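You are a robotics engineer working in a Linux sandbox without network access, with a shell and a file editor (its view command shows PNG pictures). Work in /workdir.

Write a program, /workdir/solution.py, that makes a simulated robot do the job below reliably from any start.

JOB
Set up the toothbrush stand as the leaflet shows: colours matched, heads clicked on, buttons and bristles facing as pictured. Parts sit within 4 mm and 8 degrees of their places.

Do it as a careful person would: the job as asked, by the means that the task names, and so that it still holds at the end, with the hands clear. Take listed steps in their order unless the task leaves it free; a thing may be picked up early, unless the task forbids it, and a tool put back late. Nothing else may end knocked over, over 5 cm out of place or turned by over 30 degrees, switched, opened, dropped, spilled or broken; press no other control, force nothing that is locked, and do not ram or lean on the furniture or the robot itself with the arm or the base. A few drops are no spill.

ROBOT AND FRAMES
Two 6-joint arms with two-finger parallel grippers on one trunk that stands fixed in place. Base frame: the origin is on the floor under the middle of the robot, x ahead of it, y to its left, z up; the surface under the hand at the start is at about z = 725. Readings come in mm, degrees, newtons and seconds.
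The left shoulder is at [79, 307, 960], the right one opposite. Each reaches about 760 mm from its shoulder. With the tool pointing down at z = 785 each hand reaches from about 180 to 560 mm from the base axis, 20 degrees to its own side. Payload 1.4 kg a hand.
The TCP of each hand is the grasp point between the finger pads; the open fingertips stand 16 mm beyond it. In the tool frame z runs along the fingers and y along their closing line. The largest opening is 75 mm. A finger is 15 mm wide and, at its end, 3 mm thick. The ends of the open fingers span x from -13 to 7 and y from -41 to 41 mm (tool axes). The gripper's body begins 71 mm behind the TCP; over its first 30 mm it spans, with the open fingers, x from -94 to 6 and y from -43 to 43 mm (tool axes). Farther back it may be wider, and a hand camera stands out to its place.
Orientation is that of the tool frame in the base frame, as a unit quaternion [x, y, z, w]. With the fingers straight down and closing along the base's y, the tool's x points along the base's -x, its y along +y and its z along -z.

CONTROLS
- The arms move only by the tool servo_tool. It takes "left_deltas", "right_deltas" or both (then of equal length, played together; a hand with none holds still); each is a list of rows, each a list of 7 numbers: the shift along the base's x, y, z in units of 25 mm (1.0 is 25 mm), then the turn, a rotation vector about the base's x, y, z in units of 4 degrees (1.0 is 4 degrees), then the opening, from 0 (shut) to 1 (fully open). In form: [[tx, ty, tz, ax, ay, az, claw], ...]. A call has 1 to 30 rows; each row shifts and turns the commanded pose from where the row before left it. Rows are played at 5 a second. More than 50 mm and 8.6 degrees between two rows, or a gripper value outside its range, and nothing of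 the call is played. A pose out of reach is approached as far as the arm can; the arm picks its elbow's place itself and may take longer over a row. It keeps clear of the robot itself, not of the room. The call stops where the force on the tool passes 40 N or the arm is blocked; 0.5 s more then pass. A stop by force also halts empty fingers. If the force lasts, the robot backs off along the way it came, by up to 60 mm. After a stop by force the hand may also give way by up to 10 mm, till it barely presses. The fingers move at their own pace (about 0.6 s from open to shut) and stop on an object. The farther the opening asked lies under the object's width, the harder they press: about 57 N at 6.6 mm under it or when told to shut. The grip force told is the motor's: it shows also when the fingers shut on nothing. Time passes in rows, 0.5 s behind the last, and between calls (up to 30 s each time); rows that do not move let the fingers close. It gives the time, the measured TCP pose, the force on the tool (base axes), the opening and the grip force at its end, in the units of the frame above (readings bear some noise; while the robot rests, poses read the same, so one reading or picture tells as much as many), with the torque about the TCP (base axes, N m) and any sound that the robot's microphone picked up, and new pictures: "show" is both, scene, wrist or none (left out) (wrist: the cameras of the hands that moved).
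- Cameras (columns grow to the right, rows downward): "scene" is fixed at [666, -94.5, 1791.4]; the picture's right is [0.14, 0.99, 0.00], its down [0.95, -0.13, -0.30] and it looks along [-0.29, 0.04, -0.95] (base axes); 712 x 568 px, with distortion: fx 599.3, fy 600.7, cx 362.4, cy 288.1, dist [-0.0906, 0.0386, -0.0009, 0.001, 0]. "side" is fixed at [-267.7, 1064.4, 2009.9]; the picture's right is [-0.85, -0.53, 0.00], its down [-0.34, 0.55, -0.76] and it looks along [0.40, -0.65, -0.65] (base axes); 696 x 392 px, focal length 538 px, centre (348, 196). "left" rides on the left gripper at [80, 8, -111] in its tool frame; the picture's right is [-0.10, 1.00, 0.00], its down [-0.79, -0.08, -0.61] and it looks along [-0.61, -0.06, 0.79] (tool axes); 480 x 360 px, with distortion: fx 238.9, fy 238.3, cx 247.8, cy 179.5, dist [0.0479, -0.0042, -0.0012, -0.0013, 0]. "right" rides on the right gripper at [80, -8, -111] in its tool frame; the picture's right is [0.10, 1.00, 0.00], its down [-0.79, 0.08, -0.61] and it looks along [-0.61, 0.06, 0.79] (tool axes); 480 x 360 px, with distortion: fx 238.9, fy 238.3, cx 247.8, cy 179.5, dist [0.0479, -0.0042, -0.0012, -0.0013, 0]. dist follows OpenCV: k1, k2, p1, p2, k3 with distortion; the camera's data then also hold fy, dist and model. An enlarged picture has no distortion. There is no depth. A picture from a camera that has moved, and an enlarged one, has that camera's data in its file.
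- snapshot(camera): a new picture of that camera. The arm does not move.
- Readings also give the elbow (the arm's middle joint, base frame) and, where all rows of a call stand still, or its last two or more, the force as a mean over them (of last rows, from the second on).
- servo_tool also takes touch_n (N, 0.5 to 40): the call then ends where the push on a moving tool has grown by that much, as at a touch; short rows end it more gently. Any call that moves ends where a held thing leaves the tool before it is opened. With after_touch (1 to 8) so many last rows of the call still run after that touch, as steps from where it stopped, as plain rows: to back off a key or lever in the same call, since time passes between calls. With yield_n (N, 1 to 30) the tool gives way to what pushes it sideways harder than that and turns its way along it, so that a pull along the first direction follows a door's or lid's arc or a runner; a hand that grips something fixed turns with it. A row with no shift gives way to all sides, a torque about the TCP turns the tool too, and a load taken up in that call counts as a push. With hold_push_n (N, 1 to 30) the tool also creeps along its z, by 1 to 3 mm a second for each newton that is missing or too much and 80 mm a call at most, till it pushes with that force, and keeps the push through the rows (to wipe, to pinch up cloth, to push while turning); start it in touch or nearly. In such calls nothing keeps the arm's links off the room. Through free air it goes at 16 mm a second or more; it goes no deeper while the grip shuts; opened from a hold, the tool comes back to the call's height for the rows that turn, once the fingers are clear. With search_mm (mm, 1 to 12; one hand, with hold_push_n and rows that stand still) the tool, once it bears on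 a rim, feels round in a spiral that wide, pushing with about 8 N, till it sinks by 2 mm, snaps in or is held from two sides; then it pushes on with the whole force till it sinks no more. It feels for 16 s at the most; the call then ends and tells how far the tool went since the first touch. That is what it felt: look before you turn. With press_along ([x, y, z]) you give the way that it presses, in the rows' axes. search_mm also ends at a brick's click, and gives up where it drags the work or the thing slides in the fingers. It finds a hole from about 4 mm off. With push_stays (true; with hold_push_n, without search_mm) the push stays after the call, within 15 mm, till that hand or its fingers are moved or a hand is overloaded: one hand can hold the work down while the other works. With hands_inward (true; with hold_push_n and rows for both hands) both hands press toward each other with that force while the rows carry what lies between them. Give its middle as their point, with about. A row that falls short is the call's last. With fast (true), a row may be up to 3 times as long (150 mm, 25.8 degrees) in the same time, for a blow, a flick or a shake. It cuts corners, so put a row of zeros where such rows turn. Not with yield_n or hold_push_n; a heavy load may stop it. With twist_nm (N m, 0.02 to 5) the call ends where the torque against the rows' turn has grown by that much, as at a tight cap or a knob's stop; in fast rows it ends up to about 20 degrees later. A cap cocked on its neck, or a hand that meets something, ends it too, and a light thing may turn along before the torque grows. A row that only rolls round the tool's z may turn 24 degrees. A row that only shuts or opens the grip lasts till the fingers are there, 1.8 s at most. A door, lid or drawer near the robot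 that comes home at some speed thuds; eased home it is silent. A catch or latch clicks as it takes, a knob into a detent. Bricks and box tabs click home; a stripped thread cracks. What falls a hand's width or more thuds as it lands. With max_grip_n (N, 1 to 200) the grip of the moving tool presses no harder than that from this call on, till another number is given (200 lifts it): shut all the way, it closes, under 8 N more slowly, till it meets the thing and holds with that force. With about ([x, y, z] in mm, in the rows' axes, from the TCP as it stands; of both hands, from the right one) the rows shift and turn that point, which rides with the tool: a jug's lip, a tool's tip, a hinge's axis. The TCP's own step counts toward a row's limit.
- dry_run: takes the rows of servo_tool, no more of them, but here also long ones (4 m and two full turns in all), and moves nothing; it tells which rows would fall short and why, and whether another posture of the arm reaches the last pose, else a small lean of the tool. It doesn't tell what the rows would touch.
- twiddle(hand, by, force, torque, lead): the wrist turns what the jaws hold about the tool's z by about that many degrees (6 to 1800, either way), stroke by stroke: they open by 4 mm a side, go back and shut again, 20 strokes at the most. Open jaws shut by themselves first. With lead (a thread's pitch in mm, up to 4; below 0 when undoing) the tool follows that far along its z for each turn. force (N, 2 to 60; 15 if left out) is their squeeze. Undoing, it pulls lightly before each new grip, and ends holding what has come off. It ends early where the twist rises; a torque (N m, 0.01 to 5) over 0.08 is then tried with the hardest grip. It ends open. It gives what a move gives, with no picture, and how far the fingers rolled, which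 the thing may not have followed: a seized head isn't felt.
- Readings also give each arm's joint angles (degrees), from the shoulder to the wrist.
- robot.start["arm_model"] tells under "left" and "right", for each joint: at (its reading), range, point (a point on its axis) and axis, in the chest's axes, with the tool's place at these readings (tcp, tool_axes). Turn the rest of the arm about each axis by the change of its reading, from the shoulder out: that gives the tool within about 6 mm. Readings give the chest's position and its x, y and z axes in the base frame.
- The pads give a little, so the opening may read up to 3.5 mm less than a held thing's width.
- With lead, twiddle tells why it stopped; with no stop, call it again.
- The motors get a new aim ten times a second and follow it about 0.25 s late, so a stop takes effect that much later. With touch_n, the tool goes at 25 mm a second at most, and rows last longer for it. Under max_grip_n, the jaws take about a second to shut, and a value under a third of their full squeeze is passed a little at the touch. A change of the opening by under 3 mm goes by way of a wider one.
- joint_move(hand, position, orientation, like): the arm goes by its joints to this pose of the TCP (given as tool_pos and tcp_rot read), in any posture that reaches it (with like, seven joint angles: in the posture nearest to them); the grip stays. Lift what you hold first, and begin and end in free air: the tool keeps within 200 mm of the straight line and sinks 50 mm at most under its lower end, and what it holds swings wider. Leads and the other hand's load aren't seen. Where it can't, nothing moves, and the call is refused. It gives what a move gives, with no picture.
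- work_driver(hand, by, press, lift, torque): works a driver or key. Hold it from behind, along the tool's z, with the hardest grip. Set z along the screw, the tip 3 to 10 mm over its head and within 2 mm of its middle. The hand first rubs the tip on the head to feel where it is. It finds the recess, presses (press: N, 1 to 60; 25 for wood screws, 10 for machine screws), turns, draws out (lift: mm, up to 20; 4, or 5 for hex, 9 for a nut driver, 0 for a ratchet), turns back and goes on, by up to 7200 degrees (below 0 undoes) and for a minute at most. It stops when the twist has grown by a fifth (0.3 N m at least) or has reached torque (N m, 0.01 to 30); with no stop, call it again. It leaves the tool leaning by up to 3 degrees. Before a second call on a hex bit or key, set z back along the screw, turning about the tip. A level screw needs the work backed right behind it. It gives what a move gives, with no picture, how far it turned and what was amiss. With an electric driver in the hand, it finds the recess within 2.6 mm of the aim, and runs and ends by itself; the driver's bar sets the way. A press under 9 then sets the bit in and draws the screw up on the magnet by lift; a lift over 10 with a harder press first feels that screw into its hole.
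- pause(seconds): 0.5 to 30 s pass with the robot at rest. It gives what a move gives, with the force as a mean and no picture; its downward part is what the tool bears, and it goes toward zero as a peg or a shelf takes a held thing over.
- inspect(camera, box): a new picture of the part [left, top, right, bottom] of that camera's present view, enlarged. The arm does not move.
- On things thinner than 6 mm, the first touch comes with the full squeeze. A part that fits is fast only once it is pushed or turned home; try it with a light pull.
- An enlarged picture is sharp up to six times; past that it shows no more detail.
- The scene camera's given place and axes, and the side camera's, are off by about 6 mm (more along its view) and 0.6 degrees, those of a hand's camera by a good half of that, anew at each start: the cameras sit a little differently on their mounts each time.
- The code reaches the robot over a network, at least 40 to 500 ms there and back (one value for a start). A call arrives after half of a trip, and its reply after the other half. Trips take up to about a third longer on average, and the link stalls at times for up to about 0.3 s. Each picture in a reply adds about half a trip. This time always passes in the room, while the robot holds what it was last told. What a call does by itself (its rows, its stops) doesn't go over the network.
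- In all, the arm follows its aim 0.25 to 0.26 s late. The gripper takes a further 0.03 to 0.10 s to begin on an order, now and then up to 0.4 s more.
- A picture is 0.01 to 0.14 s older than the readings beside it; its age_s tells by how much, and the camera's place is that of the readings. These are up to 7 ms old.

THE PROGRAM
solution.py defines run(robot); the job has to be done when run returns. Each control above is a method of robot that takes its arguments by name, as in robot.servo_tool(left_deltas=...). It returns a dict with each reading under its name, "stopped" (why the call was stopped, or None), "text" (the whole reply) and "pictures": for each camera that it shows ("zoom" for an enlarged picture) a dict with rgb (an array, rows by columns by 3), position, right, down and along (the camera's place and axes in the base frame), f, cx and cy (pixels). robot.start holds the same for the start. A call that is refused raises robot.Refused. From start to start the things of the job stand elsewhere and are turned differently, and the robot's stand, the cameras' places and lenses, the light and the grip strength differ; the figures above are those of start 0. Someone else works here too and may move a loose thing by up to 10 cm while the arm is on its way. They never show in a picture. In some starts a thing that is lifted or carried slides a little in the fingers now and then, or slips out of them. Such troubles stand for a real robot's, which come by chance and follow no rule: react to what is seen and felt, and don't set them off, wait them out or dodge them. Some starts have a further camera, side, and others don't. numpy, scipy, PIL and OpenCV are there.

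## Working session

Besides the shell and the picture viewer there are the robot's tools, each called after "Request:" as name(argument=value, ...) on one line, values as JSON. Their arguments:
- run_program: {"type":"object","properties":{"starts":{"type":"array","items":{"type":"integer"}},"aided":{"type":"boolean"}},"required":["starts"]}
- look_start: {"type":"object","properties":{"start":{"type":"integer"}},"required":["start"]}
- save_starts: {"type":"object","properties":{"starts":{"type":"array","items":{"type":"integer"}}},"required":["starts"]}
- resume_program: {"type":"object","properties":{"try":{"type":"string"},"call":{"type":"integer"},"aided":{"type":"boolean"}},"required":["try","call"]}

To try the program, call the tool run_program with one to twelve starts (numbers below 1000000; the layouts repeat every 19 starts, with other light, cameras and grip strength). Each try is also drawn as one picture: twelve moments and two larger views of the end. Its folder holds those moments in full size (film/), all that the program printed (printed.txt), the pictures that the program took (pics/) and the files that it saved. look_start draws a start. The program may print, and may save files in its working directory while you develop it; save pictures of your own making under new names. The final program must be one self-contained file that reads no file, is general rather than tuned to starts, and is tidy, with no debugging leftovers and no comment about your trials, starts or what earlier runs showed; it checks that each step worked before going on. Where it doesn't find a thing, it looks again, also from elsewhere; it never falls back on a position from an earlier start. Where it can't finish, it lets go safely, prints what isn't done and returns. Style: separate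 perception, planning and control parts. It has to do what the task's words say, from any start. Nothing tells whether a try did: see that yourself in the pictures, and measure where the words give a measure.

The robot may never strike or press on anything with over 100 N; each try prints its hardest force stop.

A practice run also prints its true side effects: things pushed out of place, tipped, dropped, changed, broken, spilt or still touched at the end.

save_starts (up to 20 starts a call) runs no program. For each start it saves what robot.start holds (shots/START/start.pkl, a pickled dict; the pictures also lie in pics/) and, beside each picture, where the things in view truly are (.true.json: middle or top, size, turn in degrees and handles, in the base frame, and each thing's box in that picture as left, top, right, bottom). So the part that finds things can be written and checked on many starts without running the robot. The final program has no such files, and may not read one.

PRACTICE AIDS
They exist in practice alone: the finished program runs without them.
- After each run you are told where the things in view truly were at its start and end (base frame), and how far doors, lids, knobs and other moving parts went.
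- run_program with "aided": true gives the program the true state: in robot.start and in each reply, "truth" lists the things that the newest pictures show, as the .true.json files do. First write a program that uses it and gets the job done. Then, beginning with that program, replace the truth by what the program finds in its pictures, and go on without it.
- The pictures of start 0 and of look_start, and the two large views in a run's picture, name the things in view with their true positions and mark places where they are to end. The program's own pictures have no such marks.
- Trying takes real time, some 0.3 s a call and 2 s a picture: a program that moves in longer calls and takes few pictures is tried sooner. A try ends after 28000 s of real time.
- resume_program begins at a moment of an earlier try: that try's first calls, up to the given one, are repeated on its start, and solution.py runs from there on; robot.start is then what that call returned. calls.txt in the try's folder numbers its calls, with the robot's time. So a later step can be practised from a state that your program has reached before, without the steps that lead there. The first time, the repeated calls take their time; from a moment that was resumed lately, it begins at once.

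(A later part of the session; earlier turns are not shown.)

```bash
cd /workdir; wc -l src/*.py; cat src/10_geometry.py src/20_models.py src/30_belief.py
```

```text
   179 src/10_geometry.py
   183 src/20_models.py
   168 src/30_belief.py
   354 src/40_vision.py
   448 src/50_scene.py
   246 src/60_reach.py
   195 src/62_transfer.py
   139 src/64_stand.py
   105 src/70_driver.py
   423 src/80_worker.py
   219 src/90_job.py
  2659 total
import contextlib
import functools
import itertools

import cv2
import numpy as np
from scipy import ndimage
from scipy.sparse.csgraph import dijkstra
from scipy.spatial import ConvexHull, KDTree
from scipy.spatial.distance import cdist
from scipy.spatial.transform import Rotation

# =====================================================================
# Geometry. Poses are 4 x 4 matrices in mm; a twist is (shift, turn in rad).
# =====================================================================

DEG = np.pi / 180
UP = np.array([0.0, 0.0, 1.0])
CORNERS = np.array(list(itertools.product((-1.0, 1.0), repeat=3)))


def norm(vectors):
    return np.linalg.norm(vectors, axis=-1)


def unit(vectors):
    return vectors / np.maximum(norm(vectors), 1e-9)[..., None]


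def wrap(degrees):
    return (degrees + 180) % 360 - 180


def frame(rotation=np.eye(3), position=(0, 0, 0)):
    rotation, position = np.asarray(rotation, float), np.asarray(position, float)
    pose = np.zeros(np.broadcast_shapes(rotation.shape[:-2], position.shape[:-1]) + (4, 4))
    pose[..., :3, :3], pose[..., :3, 3], pose[..., 3, 3] = rotation, position, 1
    return pose


def shift(x=0.0, y=0.0, z=0.0):
    return frame(position=np.stack(np.broadcast_arrays(x, y, z), -1))


def turn(axis, degrees):
    """Pose turned about axis 'x', 'y' or 'z'; degrees may be an array."""
    angle = np.asarray(degrees, float) * DEG
    i, j = {'x': (1, 2), 'y': (2, 0), 'z': (0, 1)}[axis]
    pose = np.tile(np.eye(4), angle.shape + (1, 1))
    pose[..., i, i] = pose[..., j, j] = np.cos(angle)
    pose[..., j, i], pose[..., i, j] = np.sin(angle), -np.sin(angle)
    return pose


def inverse(pose):
    back = np.swapaxes(pose[..., :3, :3], -1, -2)
    return frame(back, -(back @ pose[..., :3, 3:])[..., 0])


def apply(pose, points):
    """Points (n, 3) carried by one pose or by each of a stack of poses."""
    return points @ np.swapaxes(pose[..., :3, :3], -1, -2) + pose[..., None, :3, 3]


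def from_twist(twist):
    return frame(Rotation.from_rotvec(twist[3:]).as_matrix(), twist[:3])


def to_twist(pose):
    return np.r_[pose[:3, 3], Rotation.from_matrix(pose[:3, :3]).as_rotvec()]


def adjoint(pose):
    """Carries a twist from the pose's own axes into those it is given in."""
    rotation = pose[:3, :3]
    matrix = np.zeros((6, 6))
    matrix[:3, :3] = matrix[3:, 3:] = rotation
    matrix[:3, 3:] = np.cross(pose[:3, 3], rotation.T).T
    return matrix


def gap_between(a, b):
    """Shift (mm) and rotation vector (degrees) from pose a to pose b, in base axes."""
    return b[:3, 3] - a[:3, 3], Rotation.from_matrix(b[:3, :3] @ a[:3, :3].T).as_rotvec() / DEG


def moved(pose, offset=(0, 0, 0), rotation=(0, 0, 0)):
    """The pose shifted, and turned about its own origin, in base axes."""
    spin = Rotation.from_rotvec(np.asarray(rotation, float) * DEG).as_matrix()
    return frame(spin @ pose[..., :3, :3], pose[..., :3, 3] + offset)


def yaw_of(pose):
    return np.arctan2(pose[..., 1, 0], pose[..., 0, 0]) / DEG


def unturned(pose, like):
    """The pose, turned about its own z so as to lie nearest to another."""
    return pose @ turn('z', yaw_of(inverse(pose) @ like))


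def lean_of(pose):
    return np.arccos(np.clip(pose[..., 2, 2], -1, 1)) / DEG


def laid_flat(pose, lean):
    """The nearest attitude with this lean."""
    return unturned(turn('z', np.arctan2(pose[1, 2], pose[0, 2]) / DEG + 90) @ turn('x', lean), pose)


def spread(xy, z, lean, yaw):
    """Standard deviations of a twist from mm and degrees."""
    return np.array([xy, xy, z, lean * DEG, lean * DEG, yaw * DEG])


def carried(deviation, pose):
    """The covariance of a twist whose standard deviations are given in the axes of this pose."""
    root = adjoint(pose) * deviation
    return root @ root.T


# ---------------------------------------------------------------------
# The arms: base yaw, shoulder, elbow, wrist pitch, wrist yaw, roll (degrees)
# ---------------------------------------------------------------------

HANDS = ('left', 'right')
OTHER = {'left': 'right', 'right': 'left'}
ARM_BASE = {'left': np.array([60.0, 300.0, 960.0]), 'right': np.array([60.0, -300.0, 960.0])}
SHOULDER, UPPER_ARM, FOREARM, WRIST, HAND = 20.0, 264.0, (245.0, 60.0), 74.0, (166.3, 44.0)
JOINT_AXES = 'zyyyzx'
JOINT_LOW = np.array([-148, -88, -88, -88, -88, -118])
JOINT_HIGH = np.array([148, 118, 85, 88, 88, 118])
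LINKS = [shift(SHOULDER), shift(z=UPPER_ARM), shift(FOREARM[0], 0, FOREARM[1]), shift(WRIST), shift(),
         shift(HAND[0], 0, -HAND[1]) @ turn('y', 90)]


def arm_frames(hand, joints):
    """The frames of the six joints and, last, the tool."""
    pose, frames = frame(position=ARM_BASE[hand]), []
    for index, (axis, link) in enumerate(zip(JOINT_AXES, LINKS)):
        pose = pose @ turn(axis, joints[..., index])
        frames.append(pose)
        pose = pose @ link
    return frames + [pose]


def arm_jacobian(hand, joints):
    """Twist of the tool in its own axes for one radian of each joint."""
    *frames, tool = arm_frames(hand, joints)
    axes = np.array([pose[:3, 'xyz'.index(axis)] for pose, axis in zip(frames, JOINT_AXES)])
    levers = tool[:3, 3] - np.array([pose[:3, 3] for pose in frames])
    return np.vstack([(np.cross(axes, levers) @ tool[:3, :3]).T, (axes @ tool[:3, :3]).T])


def arm_joints(hand, tool):
    """Joint angles for tool poses, and how far (mm) the wrist is inside its reach."""
    centre = tool[..., :3, 3] - HAND[1] * tool[..., :3, 0] - HAND[0] * tool[..., :3, 2] - ARM_BASE[hand]
    yaw = np.arctan2(centre[..., 1], centre[..., 0]) / DEG
    wrist = turn('z', -yaw) @ tool @ turn('y', -90)
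    pitch = np.arctan2(-wrist[..., 2, 0], wrist[..., 0, 0])
    swing = np.arcsin(np.clip(wrist[..., 1, 0], -1, 1))
    roll = np.arctan2(-wrist[..., 1, 2], wrist[..., 1, 1])
    out = norm(centre[..., :2]) - SHOULDER - WRIST * np.cos(pitch)
    up = centre[..., 2] + WRIST * np.sin(pitch)
    span, forearm = np.hypot(out, up), np.hypot(*FOREARM)
    rise = np.arctan2(up, out) + np.arccos(np.clip(
        (UPPER_ARM ** 2 + span ** 2 - forearm ** 2) / (2 * UPPER_ARM * span), -1, 1))
    slope = np.arctan2(FOREARM[1], FOREARM[0]) - np.arctan2(up - UPPER_ARM * np.sin(rise),
                                                            out - UPPER_ARM * np.cos(rise))
    shoulder = np.pi / 2 - rise
    joints = np.stack([yaw * DEG, shoulder, slope - shoulder, pitch - slope, swing, roll], -1) / DEG
    return wrap(joints), UPPER_ARM + forearm - span


def tool_pose(position, heading, tilt):
    """Fingers down, leaning forward by tilt toward the heading, closing level."""
    return frame((turn('z', heading) @ turn('y', 180 - np.asarray(tilt)))[..., :3, :3], position)


# =====================================================================
# Models: every thing is a list of convex solids in its own frame, with the
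# origin in the middle of its foot, z up and the front toward -y.
# =====================================================================

TABLE_Z = 725.0
COLOURS = ('green', 'orange', 'purple')


class Solid:
    """A convex solid of one colour. The outline of a traced one is matched in pictures."""

    def __init__(self, colour, points, traced=True):
        hull = ConvexHull(points)
        self.colour, self.traced = colour, traced
        self.points = np.asarray(points, float)[hull.vertices]
        self.planes = np.unique(hull.equations.round(4), axis=0)
        self.centre = (self.points.min(0) + self.points.max(0)) / 2
        self.radius = norm(self.points - self.centre).max()

    def cloud(self):
        """Points all over the surface, some millimetres apart."""
        spacing, points = np.clip(self.radius / 22, 5, 12), [self.points]
        for a, b, c in self.points[ConvexHull(self.points).simplices]:
            u, v = np.meshgrid(*[np.linspace(0, 1, int(1.5 * norm(end - a) / spacing) + 2) for end in (b, c)])
            points.append(a + np.c_[u[u + v < 1.001], v[u + v < 1.001]] @ [b - a, c - a])
        points = np.vstack(points)
        return points[np.unique((points / spacing).round(), axis=0, return_index=True)[1]]

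    def bounds(self):
        """A few planes that enclose the solid."""
        if len(self.planes) <= 26:
            return self.planes
        normals = unit(np.array([n for n in itertools.product((-1, 0, 1), repeat=3) if any(n)], float))
        return np.c_[normals, -(normals @ self.points.T).max(1)]

    def entry(self, origin, rays):
        """Where each unit ray from the origin enters the solid; inf where it misses."""
        depth = np.full(len(rays), np.inf)
        offset = self.centre - origin
        near = offset @ offset - (rays @ offset) ** 2 < self.radius ** 2
        if near.any():
            slope = rays[near] @ self.planes[:, :3].T
            reach = -(self.planes[:, :3] @ origin + self.planes[:, 3]) / np.where(slope == 0, 1e-9, slope)
            enter = np.where(slope < 0, reach, -np.inf).max(1)
            leave = np.where(slope >= 0, reach, np.inf).min(1)
            depth[near] = np.where((enter < leave) & (enter > 0), enter, np.inf)
        return depth


def lathe(colour, profile, pose=np.eye(4), traced=True):
    """Solid of revolution from (radius, height) pairs."""
    angles = np.linspace(0, 2 * np.pi, 48 if traced else 12, endpoint=False)
    rims = [np.c_[radius * np.cos(angles), radius * np.sin(angles), np.full(len(angles), z)]
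            for radius, z in profile]
    return Solid(colour, apply(pose, np.vstack(rims)), traced)


def block(colour, xs, ys, zs, traced=True):
    return Solid(colour, np.array(list(itertools.product(xs, ys, zs)), float), traced)


def plate(colour, length, width, bottom, top, bevel):
    cuts = ((bevel, 0, bevel), (0, bevel, bevel), (bevel, bevel, 0))
    return Solid(colour, np.array([(sx * (length / 2 - dx), sy * (width / 2 - dy), z) for dx, dy, dz in cuts
                                   for sx in (-1, 1) for sy in (-1, 1) for z in (bottom + dz, top - dz)]))


def facing_front(z):
    """Pose whose z points to the front at this height."""
    return shift(z=z) @ turn('x', 90)


SOCKET_X = {'green': -117.5, 'orange': -62.5, 'purple': -7.5, 'white': 47.5}
PEG_X, STAND_FLOOR, RIM_TOP, SOCKET_TOP, PEG_TOP = 112.5, 12.0, 17.0, 35.0, 60.0
HOLDER_X, HOLDER_FLOOR, HOLDER_TOP = (-65.0, 0.0, 65.0), 6.0, 20.0
RACK_X, RACK_Y, RACK_FLOOR, RACK_TOP = (-50.0, 0.0, 50.0), 27.5, 8.0, 22.0
SHOULDER_Z, NECK_Z, HANDLE_TOP, BUTTON_Z, DISC_Z = 122.0, 130.0, 148.0, 81.4, 64.2


def stand_solids():
    sockets = [lathe(colour, [(radius, STAND_FLOOR), (radius, SOCKET_TOP)], shift(x))
               for (colour, x), radius in zip(SOCKET_X.items(), (18.7, 18.7, 18.7, 19.2))]
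    return [plate('slate', 305, 80, 0, STAND_FLOOR, 1.5), *sockets,
            lathe('slate', [(33, STAND_FLOOR), (33, RIM_TOP)], shift(PEG_X), traced=False),
            lathe('steel', [(6, STAND_FLOOR), (6, PEG_TOP)], shift(PEG_X), traced=False)]


def holder_solids():
    cups = [lathe('white', [(19, 4), (19, HOLDER_TOP)], shift(x), traced=False) for x in HOLDER_X]
    return [plate('white', 200, 70, 1, 4, 0.5), *cups]


def rack_solids():
    pegs = [lathe('white', [(2.5, RACK_FLOOR), (2.5, RACK_TOP)], shift(x, y), traced=False)
            for x in RACK_X for y in (-RACK_Y, RACK_Y)]
    return [plate('sky', 150, 100, RACK_FLOOR - 3, RACK_FLOOR, 1), *pegs]


def handle_solids(colour):
    return [lathe(colour, [(13.5, 0), (13.5, 90), (12, 110.5), (9.4, SHOULDER_Z)]),
            lathe('white', [(5, SHOULDER_Z), (5, NECK_Z - 1), (4, NECK_Z)]),
            lathe('steel', [(1.9, NECK_Z), (1.9, HANDLE_TOP)], traced=False),
            lathe('white', [(5.25, 13.4), (5.25, 14.2)], facing_front(BUTTON_Z))]


def ring_solids(colour):
    return [lathe(colour, [(9, 0), (9, 8)])]


def head_solids():
    return [lathe('white', [(7.1, 0), (6.45, 21), (3.9, 32.4)]), lathe('white', [(3.9, 32.4), (3.1, 70.3)]),
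            lathe('white', [(6.3, -1), (6.3, 4.2)], facing_front(DISC_Z)),
            lathe('bristle', [(6.1, 4.2), (6.1, 12.7)], facing_front(DISC_Z))]


def plain_head_solids():
    """A head that may face any way."""
    return [head_solids()[0], lathe('white', [(3.9, 32.4), (3.35, 57)]), lathe('bristle', [(13, 57), (13, 71)], traced=False)]


def tuft_solids():
    """A head's bristles tuft by tuft: a white core, and around it twelve of which every third is white."""
    tufts = [('blue' if angle % 90 else 'white', 4.87, angle) for angle in range(0, 360, 30)]
    tufts += [('white', 2.4, angle) for angle in range(30, 360, 60)] + [('white', 0, 0)]
    return [lathe(colour, [(1.05, 4.9), (1.05, 12.3)], facing_front(DISC_Z) @ turn('z', angle) @ shift(radius), False)
            for colour, radius, angle in tufts]


def dispenser_solids():
    return [lathe('white', [(14, 0), (14, 33)]), lathe('teal', [(14, 33), (14, 43)]),
            lathe('white', [(14, 43), (14, 95), (12, 98)]), lathe('teal', [(12, 98), (12, 107.5), (9.2, 116)])]


def beaker_solids():
    return [lathe('yellow', [(28, 0), (23.8, 75), (23, 76)])]


def leaflet_solids():
    return [Solid('white', np.array([(x, y, z) for x in (-210, 210) for y, z in ((0, 0), (193, 0), (135, 265))]), False)]


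def finger_solids(side, offset=0.0):
    """One finger in the tool's axes with its pad at y = side * offset."""
    def piece(sections, traced):
        return Solid('dark', np.array([(x, side * (y + offset), z) for z, xs, ys in sections for x in xs for y in ys]),
                     traced)

    knuckle, middle = (-12, (-31, 6.5), (0, 6.7)), (-40, (-58, 6.5), (1.8, 18.5))
    return [piece([(16, (-3.5, 5.5), (0.3, 2.3)), (14.5, (-6, 6.5), (0, 3)), knuckle], True),
            piece([knuckle, middle], False),
            piece([middle, (-53, (-90, 6.5), (2.6, 24)), (-66, (-94, 6.5), (3, 24))], False)]


def hand_solids(hand):
    """The gripper without its fingers, and the camera on its stalk, in the tool's axes."""
    y = 8 if hand == 'left' else -8
    camera = apply(shift(80, y, -111) @ turn('y', -38), np.array(list(itertools.product((-13, 13), (-13, 13), (-22, 6)))))
    return [block('dark', (-94, 8), (-43, 43), (-101, -66), traced=False),
            block('dark', (-98, -14), (-30, 30), (-200, -101), traced=False),
            block('dark', (-14, 66), (min(y, 0) - 6, max(y, 0) + 6), (-128, -106), traced=False),
            Solid('dark', camera, False)]


FINGER_SOLIDS = {side: finger_solids(side) for side in (-1, 1)}
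FINGERTIP = np.array([point for point in FINGER_SOLIDS[1][0].points if point[2] > 14])


def placed_fingers(tool, opening):
    return [(solid, tool @ shift(y=side * opening / 2)) for side, solids in FINGER_SOLIDS.items() for solid in solids]


# Upper arm, forearm and wrist, each with the number of the joint frame that carries it.
ARM_SOLIDS = [(1, block('dark', (-38, 38), (-45, 45), (-30, 300), traced=False)),
              (2, block('dark', (-35, 280), (-42, 42), (20, 98), traced=False)),
              (3, block('dark', (-35, 112), (-38, 38), (-32, 98), traced=False))]
# The shelf that carries the arms. The robot keeps a hand's camera a margin off it, and out of the arm's foot.
SHELF, SHELF_MARGIN = block('dark', (-60, 152), (-432, 432), (798, 862), traced=False), (11, 0, 11)
ARM_FOOT = lathe('dark', [(72, -98), (72, 45)], traced=False)


# =====================================================================
# Perception, part 1: one Kalman filter over the errors of the arms and the
# cameras and over the poses of all things.
# =====================================================================


class Node:
    """A frame that hangs on a parent (None: the room) and may have solids."""

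    def __init__(self, name, local, parent=None, solids=()):
        self.name, self.local, self.parent, self.solids = name, local, parent, list(solids)
        self.slots = None

    @property
    def pose(self):
        return self.local if self.parent is None else self.parent.pose @ self.local

    def jacobian(self, size):
        """Twist of this frame, in its own axes, for a change of each state."""
        matrix = np.zeros((6, size))
        if self.parent is not None:
            matrix += adjoint(inverse(self.local)) @ self.parent.jacobian(size)
        if self.slots is not None:
            matrix[:, self.slots] += np.eye(6)
        return matrix

    def correct(self, change):
        self.local = self.local @ from_twist(change)

    @property
    def root(self):
        return self if self.parent is None else self.parent.root

    def rides_on(self, node):
        return self is node or (self.parent is not None and self.parent.rides_on(node))


class Hand(Node):
    """The true tool frame. Its states are the joints' offsets, a steady error and a drifting error in base
    axes, and the play of the base joint."""

    DEVIATION = np.r_[np.full(6, 1.6 * DEG), spread(6.5, 6.5, 0.6, 0.6), spread(1.6, 1.6, 0.25, 0.25), 0.1 * DEG]

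    def __init__(self, name, reading):
        super().__init__(name, reading, solids=hand_solids(name))
        self.errors, self.reading, self.opening, self.held = np.zeros(len(self.DEVIATION)), reading, 0.0, None
        self.mishaps = []                       # tool poses at which a grasp has failed

    def _bend(self, joints):
        """How far the joints truly are from what their motors read."""
        pitch, bend = joints[..., 1:4].sum(-1) * DEG, np.zeros(joints.shape) + self.errors[:6] / DEG
        bend[..., 0] += self.errors[18] / DEG
        bend[..., 3] += 0.8 * np.cos(pitch)
        bend[..., 4] -= 0.84 * np.sin(pitch) * np.sin(joints[..., 4] * DEG)
        return bend

    def frames_at(self, joints):
        """The true frames of the links and, last, of the tool at these motor readings."""
        error = self.errors[6:12] + self.errors[12:18]
        return [moved(pose, error[:3], error[3:] / DEG) for pose in arm_frames(self.name, joints + self._bend(joints))]

    def joints_for(self, poses):
        """What the motors must read for the tool to be truly at these poses; nan where it is out of reach."""
        error = self.errors[6:12] + self.errors[12:18]
        joints, slack = arm_joints(self.name, moved(poses, -error[:3], -error[3:] / DEG))
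        joints = joints - self._bend(joints - self._bend(joints))
        return np.where(slack[..., None] > 0, joints, np.nan)

    @property
    def joints(self):
        return arm_joints(self.name, self.reading)[0]

    def jacobian(self, size):
        joints = arm_jacobian(self.name, self.joints + self._bend(self.joints))
        base = adjoint(frame(self.local[:3, :3].T))
        matrix = np.zeros((6, size))
        matrix[:, self.slots] = np.hstack([joints, base, base, joints[:, :1]])
        return matrix

    def correct(self, change):
        self.errors = self.errors + change
        self.local = self.frames_at(self.joints)[-1]

    def take_reading(self, reading, belief):
        offset, rotation = gap_between(self.reading, reading)
        self.reading = reading
        way = norm(offset) + 3 * norm(rotation)
        keep = np.ones(len(self.errors))
        if way > 0.6:
            keep[12:18], keep[18] = np.exp(-way / 400), np.exp(-way / 1.5)
        belief.fade(self, keep, self.DEVIATION)
        self.correct((keep - 1) * self.errors)

    def fingers(self):
        return finger_solids(-1, self.opening / 2) + finger_solids(1, self.opening / 2)

    def placed(self, joints=None, opening=None):
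        """All solids of this arm with their poses, as it is now or at other readings."""
        frames = self.frames_at(self.joints if joints is None else joints)
        return ([(solid, frames[link]) for link, solid in ARM_SOLIDS] + [(solid, frames[-1]) for solid in self.solids]
                + placed_fingers(frames[-1], self.opening if opening is None else opening))


class Belief:
    def __init__(self):
        self.nodes, self.covariance = [], np.zeros((0, 0))

    def add(self, node, deviation):
        size = len(self.covariance)
        node.slots = np.arange(size, size + len(deviation))
        self.covariance = np.pad(self.covariance, (0, len(deviation)))
        self.nodes.append(node)
        self.loosen(node, deviation)
        return node

    def loosen(self, node, deviation):
        """Adds doubt, given as standard deviations or as a covariance."""
        self.covariance[np.ix_(node.slots, node.slots)] += deviation if deviation.ndim == 2 else np.diag(deviation ** 2)

    def fade(self, node, keep, deviation):
        """Keeps only a share of what is known of each of the node's states."""
        self.covariance[node.slots, :] *= keep[:, None]
        self.covariance[:, node.slots] *= keep
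        self.loosen(node, deviation * np.sqrt(1 - keep ** 2))

    def reset(self, node, parent, local, deviation):
        """Forgets all that was known of a node and starts it anew."""
        node.parent, node.local = parent, local
        self.fade(node, np.zeros(6), np.zeros(6))
        self.loosen(node, deviation)

    def relative(self, node, reference):
        """Pose of the node in the reference's frame (None: the room), with its Jacobian."""
        size = len(self.covariance)
        if reference is None:
            return node.pose, node.jacobian(size)
        pose = inverse(reference.pose) @ node.pose
        return pose, node.jacobian(size) - adjoint(inverse(pose)) @ reference.jacobian(size)

    def doubt(self, node, reference):
        jacobian = self.relative(node, reference)[1]
        return jacobian @ self.covariance @ jacobian.T

    def hang(self, node, parent, change=np.eye(4)):
        """From now on the node moves with this parent; it stays where it is, but for a change in its own axes."""
        local, jacobian = self.relative(node, parent)
        node.parent, node.local, jacobian = parent, local @ change, adjoint(inverse(change)) @ jacobian
        self.covariance[node.slots, :] = jacobian @ self.covariance
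        self.covariance[:, node.slots] = self.covariance @ jacobian.T

    def update(self, jacobian, information, pull):
        """Takes in a measurement of jacobian @ state, given as information and information @ value."""
        shared = self.covariance @ jacobian.T
        gain = shared @ np.linalg.inv(np.eye(len(pull)) + information @ jacobian @ shared)
        change = gain @ pull
        self.covariance -= gain @ information @ shared.T
        self.covariance = (self.covariance + self.covariance.T) / 2
        for node in self.nodes:
            node.correct(change[node.slots])

    def pin(self, node, reference, pose, deviation, axes=np.eye(4)):
        """Takes in that the node lies at this pose in the reference's frame. The deviations are along the node's own
        axes, or along others given in its frame."""
        now, jacobian = self.relative(node, reference)
        information = np.linalg.inv(carried(deviation, axes))
        self.update(jacobian, information, information @ to_twist(inverse(now) @ pose))
```

```bash
cd /workdir; cat src/80_worker.py
```

```text
# =====================================================================
# Control, part 2: the skills. Each checks its result and raises Trouble if
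# it did not work.
# =====================================================================

SIDE = {'left': 1, 'right': -1}
# Places of the left hand as (x, y, z, heading, tilt), above everything on the table; the right one mirrors them.
PARKED, FOLDED = (230, 500, 1030, 45, 20), (230, 120, 1050, -45, 20)
ROUND_VIEWS = [(330, 150, 1010, -25, 5), (300, 380, 1010, 10, 0), (321, 300, 1020, 0, 20)]
# For each kind: the height over its seat where the close fit begins, and how exactly (mm) it is brought there.
FITS = {'handle': (23, 1.0), 'dispenser': (23, 1.0), 'beaker': (5, 1.2), 'ring': (8, 0.7), 'head': (18, 0.6)}
PECKS = [(0, 0), (0, 0), (1.8, 0), (-1.8, 0), (0, 1.8), (0, -1.8), (3.4, 0), (-3.4, 0)]
HOME = {'handle': 2.8, 'dispenser': 2.8, 'beaker': 4.0, 'ring': 2.8, 'head': 2.8}     # lower than this is seated
SEAT_PUSHES, CLICK_PUSHES = (3, 6), (9, 13, 19)                 # N, tried in turn
FOLLOW = 0.1                                # the share by which a handle follows when its head is pressed and turned
YAW_LIMIT, YAW_DOUBT = 4.0, 2.3             # degrees by which a front may be off, and to which that must be known


def posture(name, x, y, z, heading, tilt):
    return arm_joints(name, tool_pose((x, SIDE[name] * y, z), SIDE[name] * heading, tilt))[0]


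class Worker:
    def __init__(self, robot):
        self.scene = Scene(robot.start)
        self.driver, self.hands, self.belief = Driver(robot, self.scene), self.scene.hands, self.scene.belief
        self.fixed_cameras = [camera for camera in self.scene.cameras if camera not in HANDS]
        self.clicked = set()
        for camera in ('scene', *HANDS):
            self.scene.see(camera, robot.start['pictures'][camera])

    # ----- getting about -----

    def own_way(self, name, goal):
        hand = self.hands[name]
        return Space(self.scene, name).way(goal, hand.opening if hand.held else max(hand.opening, self.driver.claw[name]))

    def way(self, name, goal):
        """A way to a posture; the other arm is parked if there is none past it."""
        if np.isnan(goal).any():
            raise Trouble(f'a pose is out of the {name} arm\'s reach')
        way = self.own_way(name, goal)
        if way is None and (aside := self.own_way(OTHER[name], posture(OTHER[name], *PARKED))) is not None:
            self.driver.play({OTHER[name]: aside})
            way = self.own_way(name, goal)
        if way is None:
            raise Trouble(f'no free way for the {name} arm')
        return way

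    def park(self, name, place=PARKED):
        if np.abs(self.hands[name].joints - posture(name, *place)).max() > 5:
            self.driver.play({name: self.way(name, posture(name, *place))})

    def stand_back(self):
        """Parks both arms where they hide the least of the table from the scene camera."""
        table = np.array([(x, y, TABLE_Z) for x in range(280, 660, 40) for y in range(-440, 441, 40)])
        camera = self.scene.cameras['scene'].pose
        for name, hand in self.hands.items():
            parked, folded = (self.scene.clear_share('scene', camera, table, hand.placed(posture(name, *place)))
                              for place in (PARKED, FOLDED))
            self.park(name, FOLDED if folded > parked + 0.04 else PARKED)

    def make_room(self, name, pose):
        """Parks the other arm if it is near this hand's work."""
        other, joints = self.hands[OTHER[name]], self.hands[name].joints_for(pose[None])
        alone = Space(self.scene, name, *self.scene.known())
        if norm(other.pose[:3, 3] - pose[:3, 3]) < 220 or not alone.gaps(np.nan_to_num(joints), OPEN)[0] > FAR - 1:
            self.park(other.name)

    def approach(self, name, goal, watched):
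        """Goes to a pose that depends on the watched things, and looks at them once more before it gets there."""
        hand = self.hands[name]
        for _ in range(3):
            pose, count = goal(), self.scene.count
            self.make_room(name, pose)
            way = self.way(name, hand.joints_for(pose))
            far = np.nonzero(norm(hand.frames_at(way)[-1][:, :3, 3] - pose[:3, 3]) > 70)[0]
            halt = far[-1] + 2 if len(far) else 0
            if halt:
                self.driver.play({name: way[:halt]})
                self.check_hold(name)
            self.driver.look(name)
            self.check_seen(watched, count)
            offset, rotation = gap_between(pose, goal())
            if norm(offset) < 14 and norm(rotation) < 6:
                rest = moved(hand.frames_at(way[halt:])[-1], offset)
                return self.driver.move(name, [*rest[:-1], goal()], 30)
            if norm(offset) > 40 or norm(rotation) > 25:
                break
        raise Trouble('the work has moved')

    # ----- looking -----

    def look_around(self):
        """Both hands look over the whole table, and so do the fixed cameras."""
        if self.scene.edges is not None:
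            for name in HANDS:
                self.park(name)
        for name, hand in self.hands.items():
            if not hand.held:
                self.driver.claw[name] = SHUT
        for view in ROUND_VIEWS:
            self.driver.play({name: [posture(name, *view)] for name in HANDS}, 40)
            for name in HANDS:
                self.driver.look(name)
        self.stand_back()
        for camera in self.fixed_cameras:
            self.driver.look(camera)
        if not self.scene.things['leaflet'].known:
            self.scene.find_table()
            self.scene.find_leaflet()

    def look_over_table(self, thing):
        """With the arms aside, the fixed cameras go over the table in enlarged pictures until one shows the thing."""
        self.stand_back()
        self.driver.look('scene')
        tiles = [(x, y, TABLE_Z) for x in (300, 520, 740) for y in np.linspace(-520, 520, 5)]
        corners = np.array([(x, y, 0) for x in (-130, 130) for y in (-160, 160)])
        for middle in [np.r_[thing.pose[:2, 3], TABLE_Z], *sorted(tiles, key=lambda tile: norm(tile - thing.pose[:3, 3]))]:
            for camera in self.fixed_cameras:
                if thing.lost:
                    self.driver.look_closely(camera, middle + corners, search=True)

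    def look_at(self, thing, points, ranges, wish):
        """Brings a free hand's camera to a clear view of points of the thing; gives the direction it looked from."""
        shown = [thing, thing.parent] if thing.kind == 'ring' else [thing]
        options = [(*viewpoint(self.scene, name, points, shown, ranges, wish), name)
                   for name, hand in self.hands.items() if not hand.held]
        _, joints, name = cheapest(options)
        if joints is None:
            return None
        self.driver.claw[name] = OPEN
        self.driver.play({name: self.way(name, joints)})
        self.driver.look(name)
        if thing.seen:
            self.driver.look_closely(name, thing.surroundings() if thing.lost or thing.glimpsed else thing.span(), True)
        return unit(self.scene.cameras[name].pose[:3, 3] - points.mean(0))

    def look_at_front(self, thing, attempt):
        """Looks at a button or bristles from the front, at each attempt from another height."""
        rise = (0.35, 0.15, 0.55, 0.35)[attempt] * (1 if thing.kind == 'handle' else 2)
        best = unit(rise * thing.pose[:3, 2] - thing.pose[:3, 1])
        points = apply(thing.pose, thing.solids[-1].points[::12] * (1, 1.2, 1))
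        self.look_at(thing, points, (150, 300), lambda ways: 10 * (1 - ways @ best) + 10 * np.square(ways @ thing.pose[:3, 0]))

    def second_view(self, name, points, shown):
        """Has the other hand's camera watch the points from across this hand's line of sight."""
        other, cameras, middle = OTHER[name], self.scene.cameras, points.mean(0)
        first = unit((cameras[name].pose[:3, 3] - middle) * (1, 1, 0))
        second = cameras[other].pose[:3, 3] - middle
        share = self.scene.clear_share(other, cameras[other].pose, points, self.scene.solids(*shown))
        if share < 0.6 or norm(second) > 520 or abs(unit(second) @ first) > 0.7:
            joints = viewpoint(self.scene, other, points, shown, (260, 520),
                               lambda ways: 2 * np.square(ways @ first) + np.square(ways[:, 2]))[1]
            way = None if joints is None else Space(self.scene, other).way(joints, OPEN)
            if way is None:
                return []
            self.driver.claw[other] = OPEN
            self.driver.play({other: way})
        self.driver.look(other)
        return [other]

    def check_seen(self, things, since):
        for thing in things:
            if thing.lost and thing.missed > since:
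                raise Trouble(f'the {thing.name} is not where it was')

    def align(self, name, goal, cameras, focus, tolerance, height, tries):
        """Looks closely and corrects until the tool is within the tolerance sideways, and in height."""
        hand = self.hands[name]
        for attempt in range(tries + 1):
            for camera in cameras:
                self.driver.look_closely(camera, focus())
            offset, rotation = gap_between(hand.pose, goal())
            if norm(offset) > 16 or norm(rotation) > 15:
                raise Trouble('the work has shifted')
            if attempt == tries or (norm(offset[:2]) < tolerance and abs(offset[2]) < height and norm(rotation) < 1.5):
                return
            self.driver.move(name, [goal()], 3)

    # ----- taking -----

    def check_hold(self, name):
        hand = self.hands[name]
        if hand.held and hand.opening < GRIPS[hand.held.kind][0] - 8:
            raise Trouble(f'the {hand.held.name} is no longer in the fingers')

    def reach(self, thing, name, goal):
        """Brings the tool to a pose on a thing along its own z, by sight; goal gives it for a distance back.
        A clicked head is found by its handle, for it may not stand out against the leaflet."""
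        count, focus = self.scene.count, thing.span
        witness = thing.parent if thing in self.clicked and thing.parent else thing
        self.approach(name, lambda: goal(BACK_OFF), [thing])
        try:
            self.driver.look(name)
            self.align(name, lambda: goal(BACK_OFF), [name], focus, 2.5, 5, 2)
            witness.question(count)
            if witness.lost:
                thing.glimpsed = thing.kind in LYING and thing.parent is None
                raise Trouble(f'the {thing.name} is not where it was')
            self.driver.move(name, [goal(BACK_OFF / 2), goal(8)], 8)
            self.align(name, lambda: goal(8), [name], focus, 1.8, 3, 1)
            self.driver.move(name, [goal()], 2.5)
            self.align(name, goal, [name], focus, 1.2, 1.3 if thing.radius < 10 or thing.lying else 2, 2)
            self.check_seen([thing], count)
        except Trouble:
            self.hands[name].mishaps.append(goal())
            self.withdraw(name)
            raise

    def grasp(self, thing, name, grasp):
        """Closes the fingers on a thing with the tool at this pose in its frame."""
        hand, (width, opening, *_), planned = self.hands[name], GRIPS[thing.kind], thing.pose
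        any_yaw = thing.round or thing.lying or not thing.faced

        def goal(back=0.0):
            return (unturned(thing.pose, planned) if any_yaw else thing.pose) @ grasp @ shift(z=-back)

        self.driver.claw[name] = opening
        self.reach(thing, name, goal)
        if not -8 < self.driver.grip(name, SHUT) - width < 4:
            hand.mishaps.append(hand.pose)
            self.belief.loosen(thing, thing.slack())
            self.driver.grip(name, opening)
            self.withdraw(name)
            raise Trouble(f'the fingers did not close well on the {thing.name}')
        self.belief.hang(thing, hand)
        self.belief.loosen(thing, thing.slack() / 16 + np.diag(spread(0, 0, 0, 15 * thing.lying) ** 2))
        thing.faced &= not (thing.lying and thing.kind == 'head')       # it rolls as the fingers close
        hand.held = thing

    def take(self, thing, name, grasp):
        self.grasp(thing, name, grasp)
        self.clicked.discard(thing)
        start = self.hands[name].pose
        self.driver.move(name, [moved(start, LIFT * part * UP) for part in (0.3, 0.6, 1)], 6)
        self.check_hold(name)
        self.belief.loosen(thing, thing.slack() / 16)
        self.driver.look_closely(name, thing.span())

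    def withdraw(self, name):
        """Draws the fingers back from between things."""
        hand = self.hands[name]
        postures = hand.joints_for(hand.pose @ shift(z=-np.linspace(0, BACK_OFF, 7)[1:]))
        self.driver.play({name: postures[np.isfinite(strain(postures))]}, 10)

    # ----- setting down -----

    def relax(self, name):
        """Takes all push off the tool."""
        self.driver.play({name: [self.hands[name].joints]}, 8, free=False)

    def release(self, name, place):
        """Lets go of a thing that rests at a place, and looks whether it stays there."""
        hand = self.hands[name]
        thing = hand.held
        self.relax(name)
        self.belief.hang(thing, place.base)
        self.belief.loosen(thing, spread(1.5, 2.5, 2, 4))
        if place.base:
            self.belief.pin(thing, place.base, unturned(place.local, thing.local), spread(0.4, 0.8, 0.8, 1e3))
        elif not thing.lying:
            self.scene.settle(thing)
        hand.held, thing.glimpsed = None, False
        thing.question(self.scene.count)
        self.driver.grip(name, GRIPS[thing.kind][1])
        self.withdraw(name)
        self.driver.look(name)
        self.driver.look_closely(name, thing.span())

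    def put(self, thing, place):
        name, hand = thing.parent.name, thing.parent
        planned = place.pose @ inverse(thing.local)
        any_yaw = thing.round or not thing.faced or lean_of(place.pose) > 45

        def goal(height, aside=(0, 0, 0)):
            pose = unturned(place.pose, planned @ thing.local) if any_yaw else place.pose
            return moved(pose @ inverse(thing.local), height * (pose[:3, 2] if place.base else UP) + aside)

        self.belief.loosen(thing, thing.slack() / 9)
        self.approach(name, lambda: goal(place.depth + 22), [place.base] if place.base else [])
        self.check_hold(name)
        self.belief.loosen(thing, thing.slack() / 9)
        self.driver.look(name)
        if place.base is None:
            self.align(name, lambda: goal(22), [name], thing.span, 6, 6, 1)
            self.driver.move(name, [goal(8)], 5)
            self.driver.move(name, [goal(-2)], 2, free=False)
        else:
            try:
                self.insert(thing, place, goal)
            except Trouble:
                rise = max((goal(place.depth + 12) - hand.pose)[2, 3], 0)
                self.driver.move(name, [moved(hand.pose, rise * part * UP) for part in (0.3, 0.6, 1)], 6)
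                raise
        self.release(name, place)

    def insert(self, thing, place, goal):
        """Lowers the held thing into its seat. Where it bears on the rim, it is lifted and tried again beside."""
        name, (gate, tolerance) = thing.parent.name, FITS[thing.kind]
        hand, count, cameras = self.hands[name], self.scene.count, [name]

        def height():
            return (inverse(place.pose) @ thing.pose)[2, 3]

        def focus():
            reach = thing.radius + 5
            seat = apply(place.pose, np.array([(x, y, -12) for x in (-reach, reach) for y in (-reach, reach)]))
            return np.vstack([thing.span(high=30), seat])

        if thing.kind in FRONTS:
            self.driver.look_closely(name, thing.span())
        if thing.kind in ('ring', 'head', 'beaker'):
            points = np.vstack([apply(place.pose, np.outer((-20, -10, 0, 8, 16), UP)), thing.pose[:3, 3]])
            cameras = self.second_view(name, points, [thing, place.base]) + cameras
        if gate < place.depth - 1:
            self.driver.move(name, [goal(place.depth + 8)], 6)
            self.align(name, lambda: goal(place.depth + 8), cameras, focus, 2 * tolerance, 4, 3)
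        forward, inside = unit(np.cross(hand.pose[:3, 1], UP)), max(gate - 4, HOME[thing.kind])
        self.driver.heard = ''
        for along, across in PECKS:
            aside = along * forward + across * np.cross(UP, forward)
            self.driver.move(name, [goal(gate + 6.5, aside)], 5)
            self.align(name, lambda: goal(gate + 6.5, aside), cameras, focus, tolerance, 3, 4)
            self.check_seen([place.base], count)
            self.driver.move(name, [goal(gate, aside), goal(max(gate - 10, -2), aside)], 2.5, free=False)
            if height() > inside:
                self.driver.move(name, [goal(max(gate - 10, 0), aside)], 4, force=-2.5 * UP, free=False)
            self.check_hold(name)
            if height() < inside and self.press_home(thing, lambda height: goal(height, aside), height):
                return
            self.relax(name)
            self.driver.move(name, [moved(hand.pose, (gate + 6.5 - height()) * UP)], 5, free=False)
            self.belief.loosen(thing, thing.slack() / 16)
        raise Trouble(f'the {thing.name} does not go into its seat')

    def press_home(self, thing, goal, height):
        """Pushes a part that has entered its seat all the way down; a head, until it clicks."""
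        name, home = thing.parent.name, HOME[thing.kind]
        if height() > home:
            self.driver.move(name, [goal(0 if thing.kind == 'head' else -2)], 4, free=False)
        for push in CLICK_PUSHES if thing.kind == 'head' else SEAT_PUSHES:
            if 'snap' in self.driver.heard or (thing.kind != 'head' and height() < home):
                break
            with contextlib.suppress(Trouble):
                self.driver.move(name, [goal(0)], 4, force=-push * UP, free=False)
        self.check_hold(name)
        if 'snap' not in self.driver.heard and height() > home:
            return False
        if thing.kind == 'head':
            self.clicked.add(thing)
        return True

    # ----- turning, drawing and sliding -----

    def twist(self, thing, seat, name, grasp, angle):
        """Turns a part in its seat by an angle at most toward its front. A head is pressed down meanwhile, so that
        its handle follows but little."""
        head, follow = thing.kind == 'head', FOLLOW * (thing.kind == 'head')
        self.grasp(thing, name, grasp)
        try:
            if head and thing not in self.clicked:
                self.driver.heard, home = '', unturned(seat.pose, thing.pose) @ inverse(thing.local)
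                self.press_home(thing, lambda height: moved(home, height * UP),
                                lambda: (inverse(seat.pose) @ thing.pose)[2, 3])
            angle = np.clip(yaw_of(inverse(thing.pose) @ seat.pose) / (1 - follow), -abs(angle) - 5, abs(angle) + 5)
            poses = thing.pose @ turn('z', np.linspace(0, angle, int(abs(angle) / 5) + 2)) @ inverse(thing.local)
            if head:
                self.belief.hang(seat.base, seat.base.parent, turn('z', follow * angle))
                self.belief.loosen(seat.base, spread(0, 0, 0, 3 + follow * abs(angle)))
            self.driver.move(name, poses, 4, force=-CLICK_PUSHES[1] * head * UP, free=False)
        finally:
            self.release(name, seat)

    def draw_in(self, ring, name, pose, way):
        """Sets the shut fingertips into a ring and draws it over the table."""
        hand, start = self.hands[name], ring.pose[:3, 3]
        self.driver.claw[name] = SHUT
        self.reach(ring, name, lambda back=0.0: moved(pose, ring.pose[:3, 3] - start + (back + 4) * UP))
        self.belief.hang(ring, hand)
        pressed = moved(hand.pose, -5 * UP)
        try:
            self.driver.move(name, [moved(pressed, part * way) for part in np.linspace(0, 1, 11)], 3, force=-2.5 * UP, free=False)
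        finally:
            self.belief.hang(ring, None)
            self.belief.loosen(ring, 4 * ring.slack() + np.diag(spread(0, 8, 3, 0) ** 2))
            self.scene.settle(ring)
            self.driver.move(name, [moved(hand.pose, BACK_OFF * part * UP) for part in (0.3, 0.6, 1)], 6)
        self.driver.look(name)

    def slide(self, name, grasp, goal):
        """Slides the stand over the table to a table pose."""
        stand, hand = self.scene.things['stand'], self.hands[name]
        self.grasp(stand, name, grasp)
        try:
            for _ in range(2):
                poses = sweep(table_pose(stand.pose), goal, 13)
                self.driver.move(name, poses[1:] @ inverse(poses[0]) @ hand.pose, 12, free=False)
                self.belief.loosen(stand, stand.slack() / 4)
                self.driver.look(name)
                miss = goal - table_pose(stand.pose)
                if norm(miss[:2]) < 12 and abs(wrap(miss[2])) < 5:
                    break
        finally:
            self.release(name, Place(None, stand.pose))

    def let_go(self):
        """The last resort: lowers what the hands hold until it rests on something, and opens."""
        for name, hand in self.hands.items():
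            if hand.held:
                drop = np.linspace(0, hand.held.span()[:, 2].min() - TABLE_Z, 12)
                postures = hand.joints_for(moved(hand.pose, -np.outer(drop, UP)))
                with contextlib.suppress(Trouble):
                    self.driver.play({name: postures[np.isfinite(strain(postures, GRACE))]}, 5, free=False, touch_n=8)
                self.release(name, Place(None, hand.held.pose))

    def recover(self):
        """After trouble: notes what is no longer in the fingers, and looks at how things stand."""
        for name, hand in self.hands.items():
            if hand.held and self.driver.grip(name, SHUT) < GRIPS[hand.held.kind][0] - 8:
                self.belief.reset(hand.held, None, shift(*hand.pose[:2, 3], TABLE_Z), np.zeros(6))
                hand.held.known, hand.held = False, None
        self.driver.look('scene')
```

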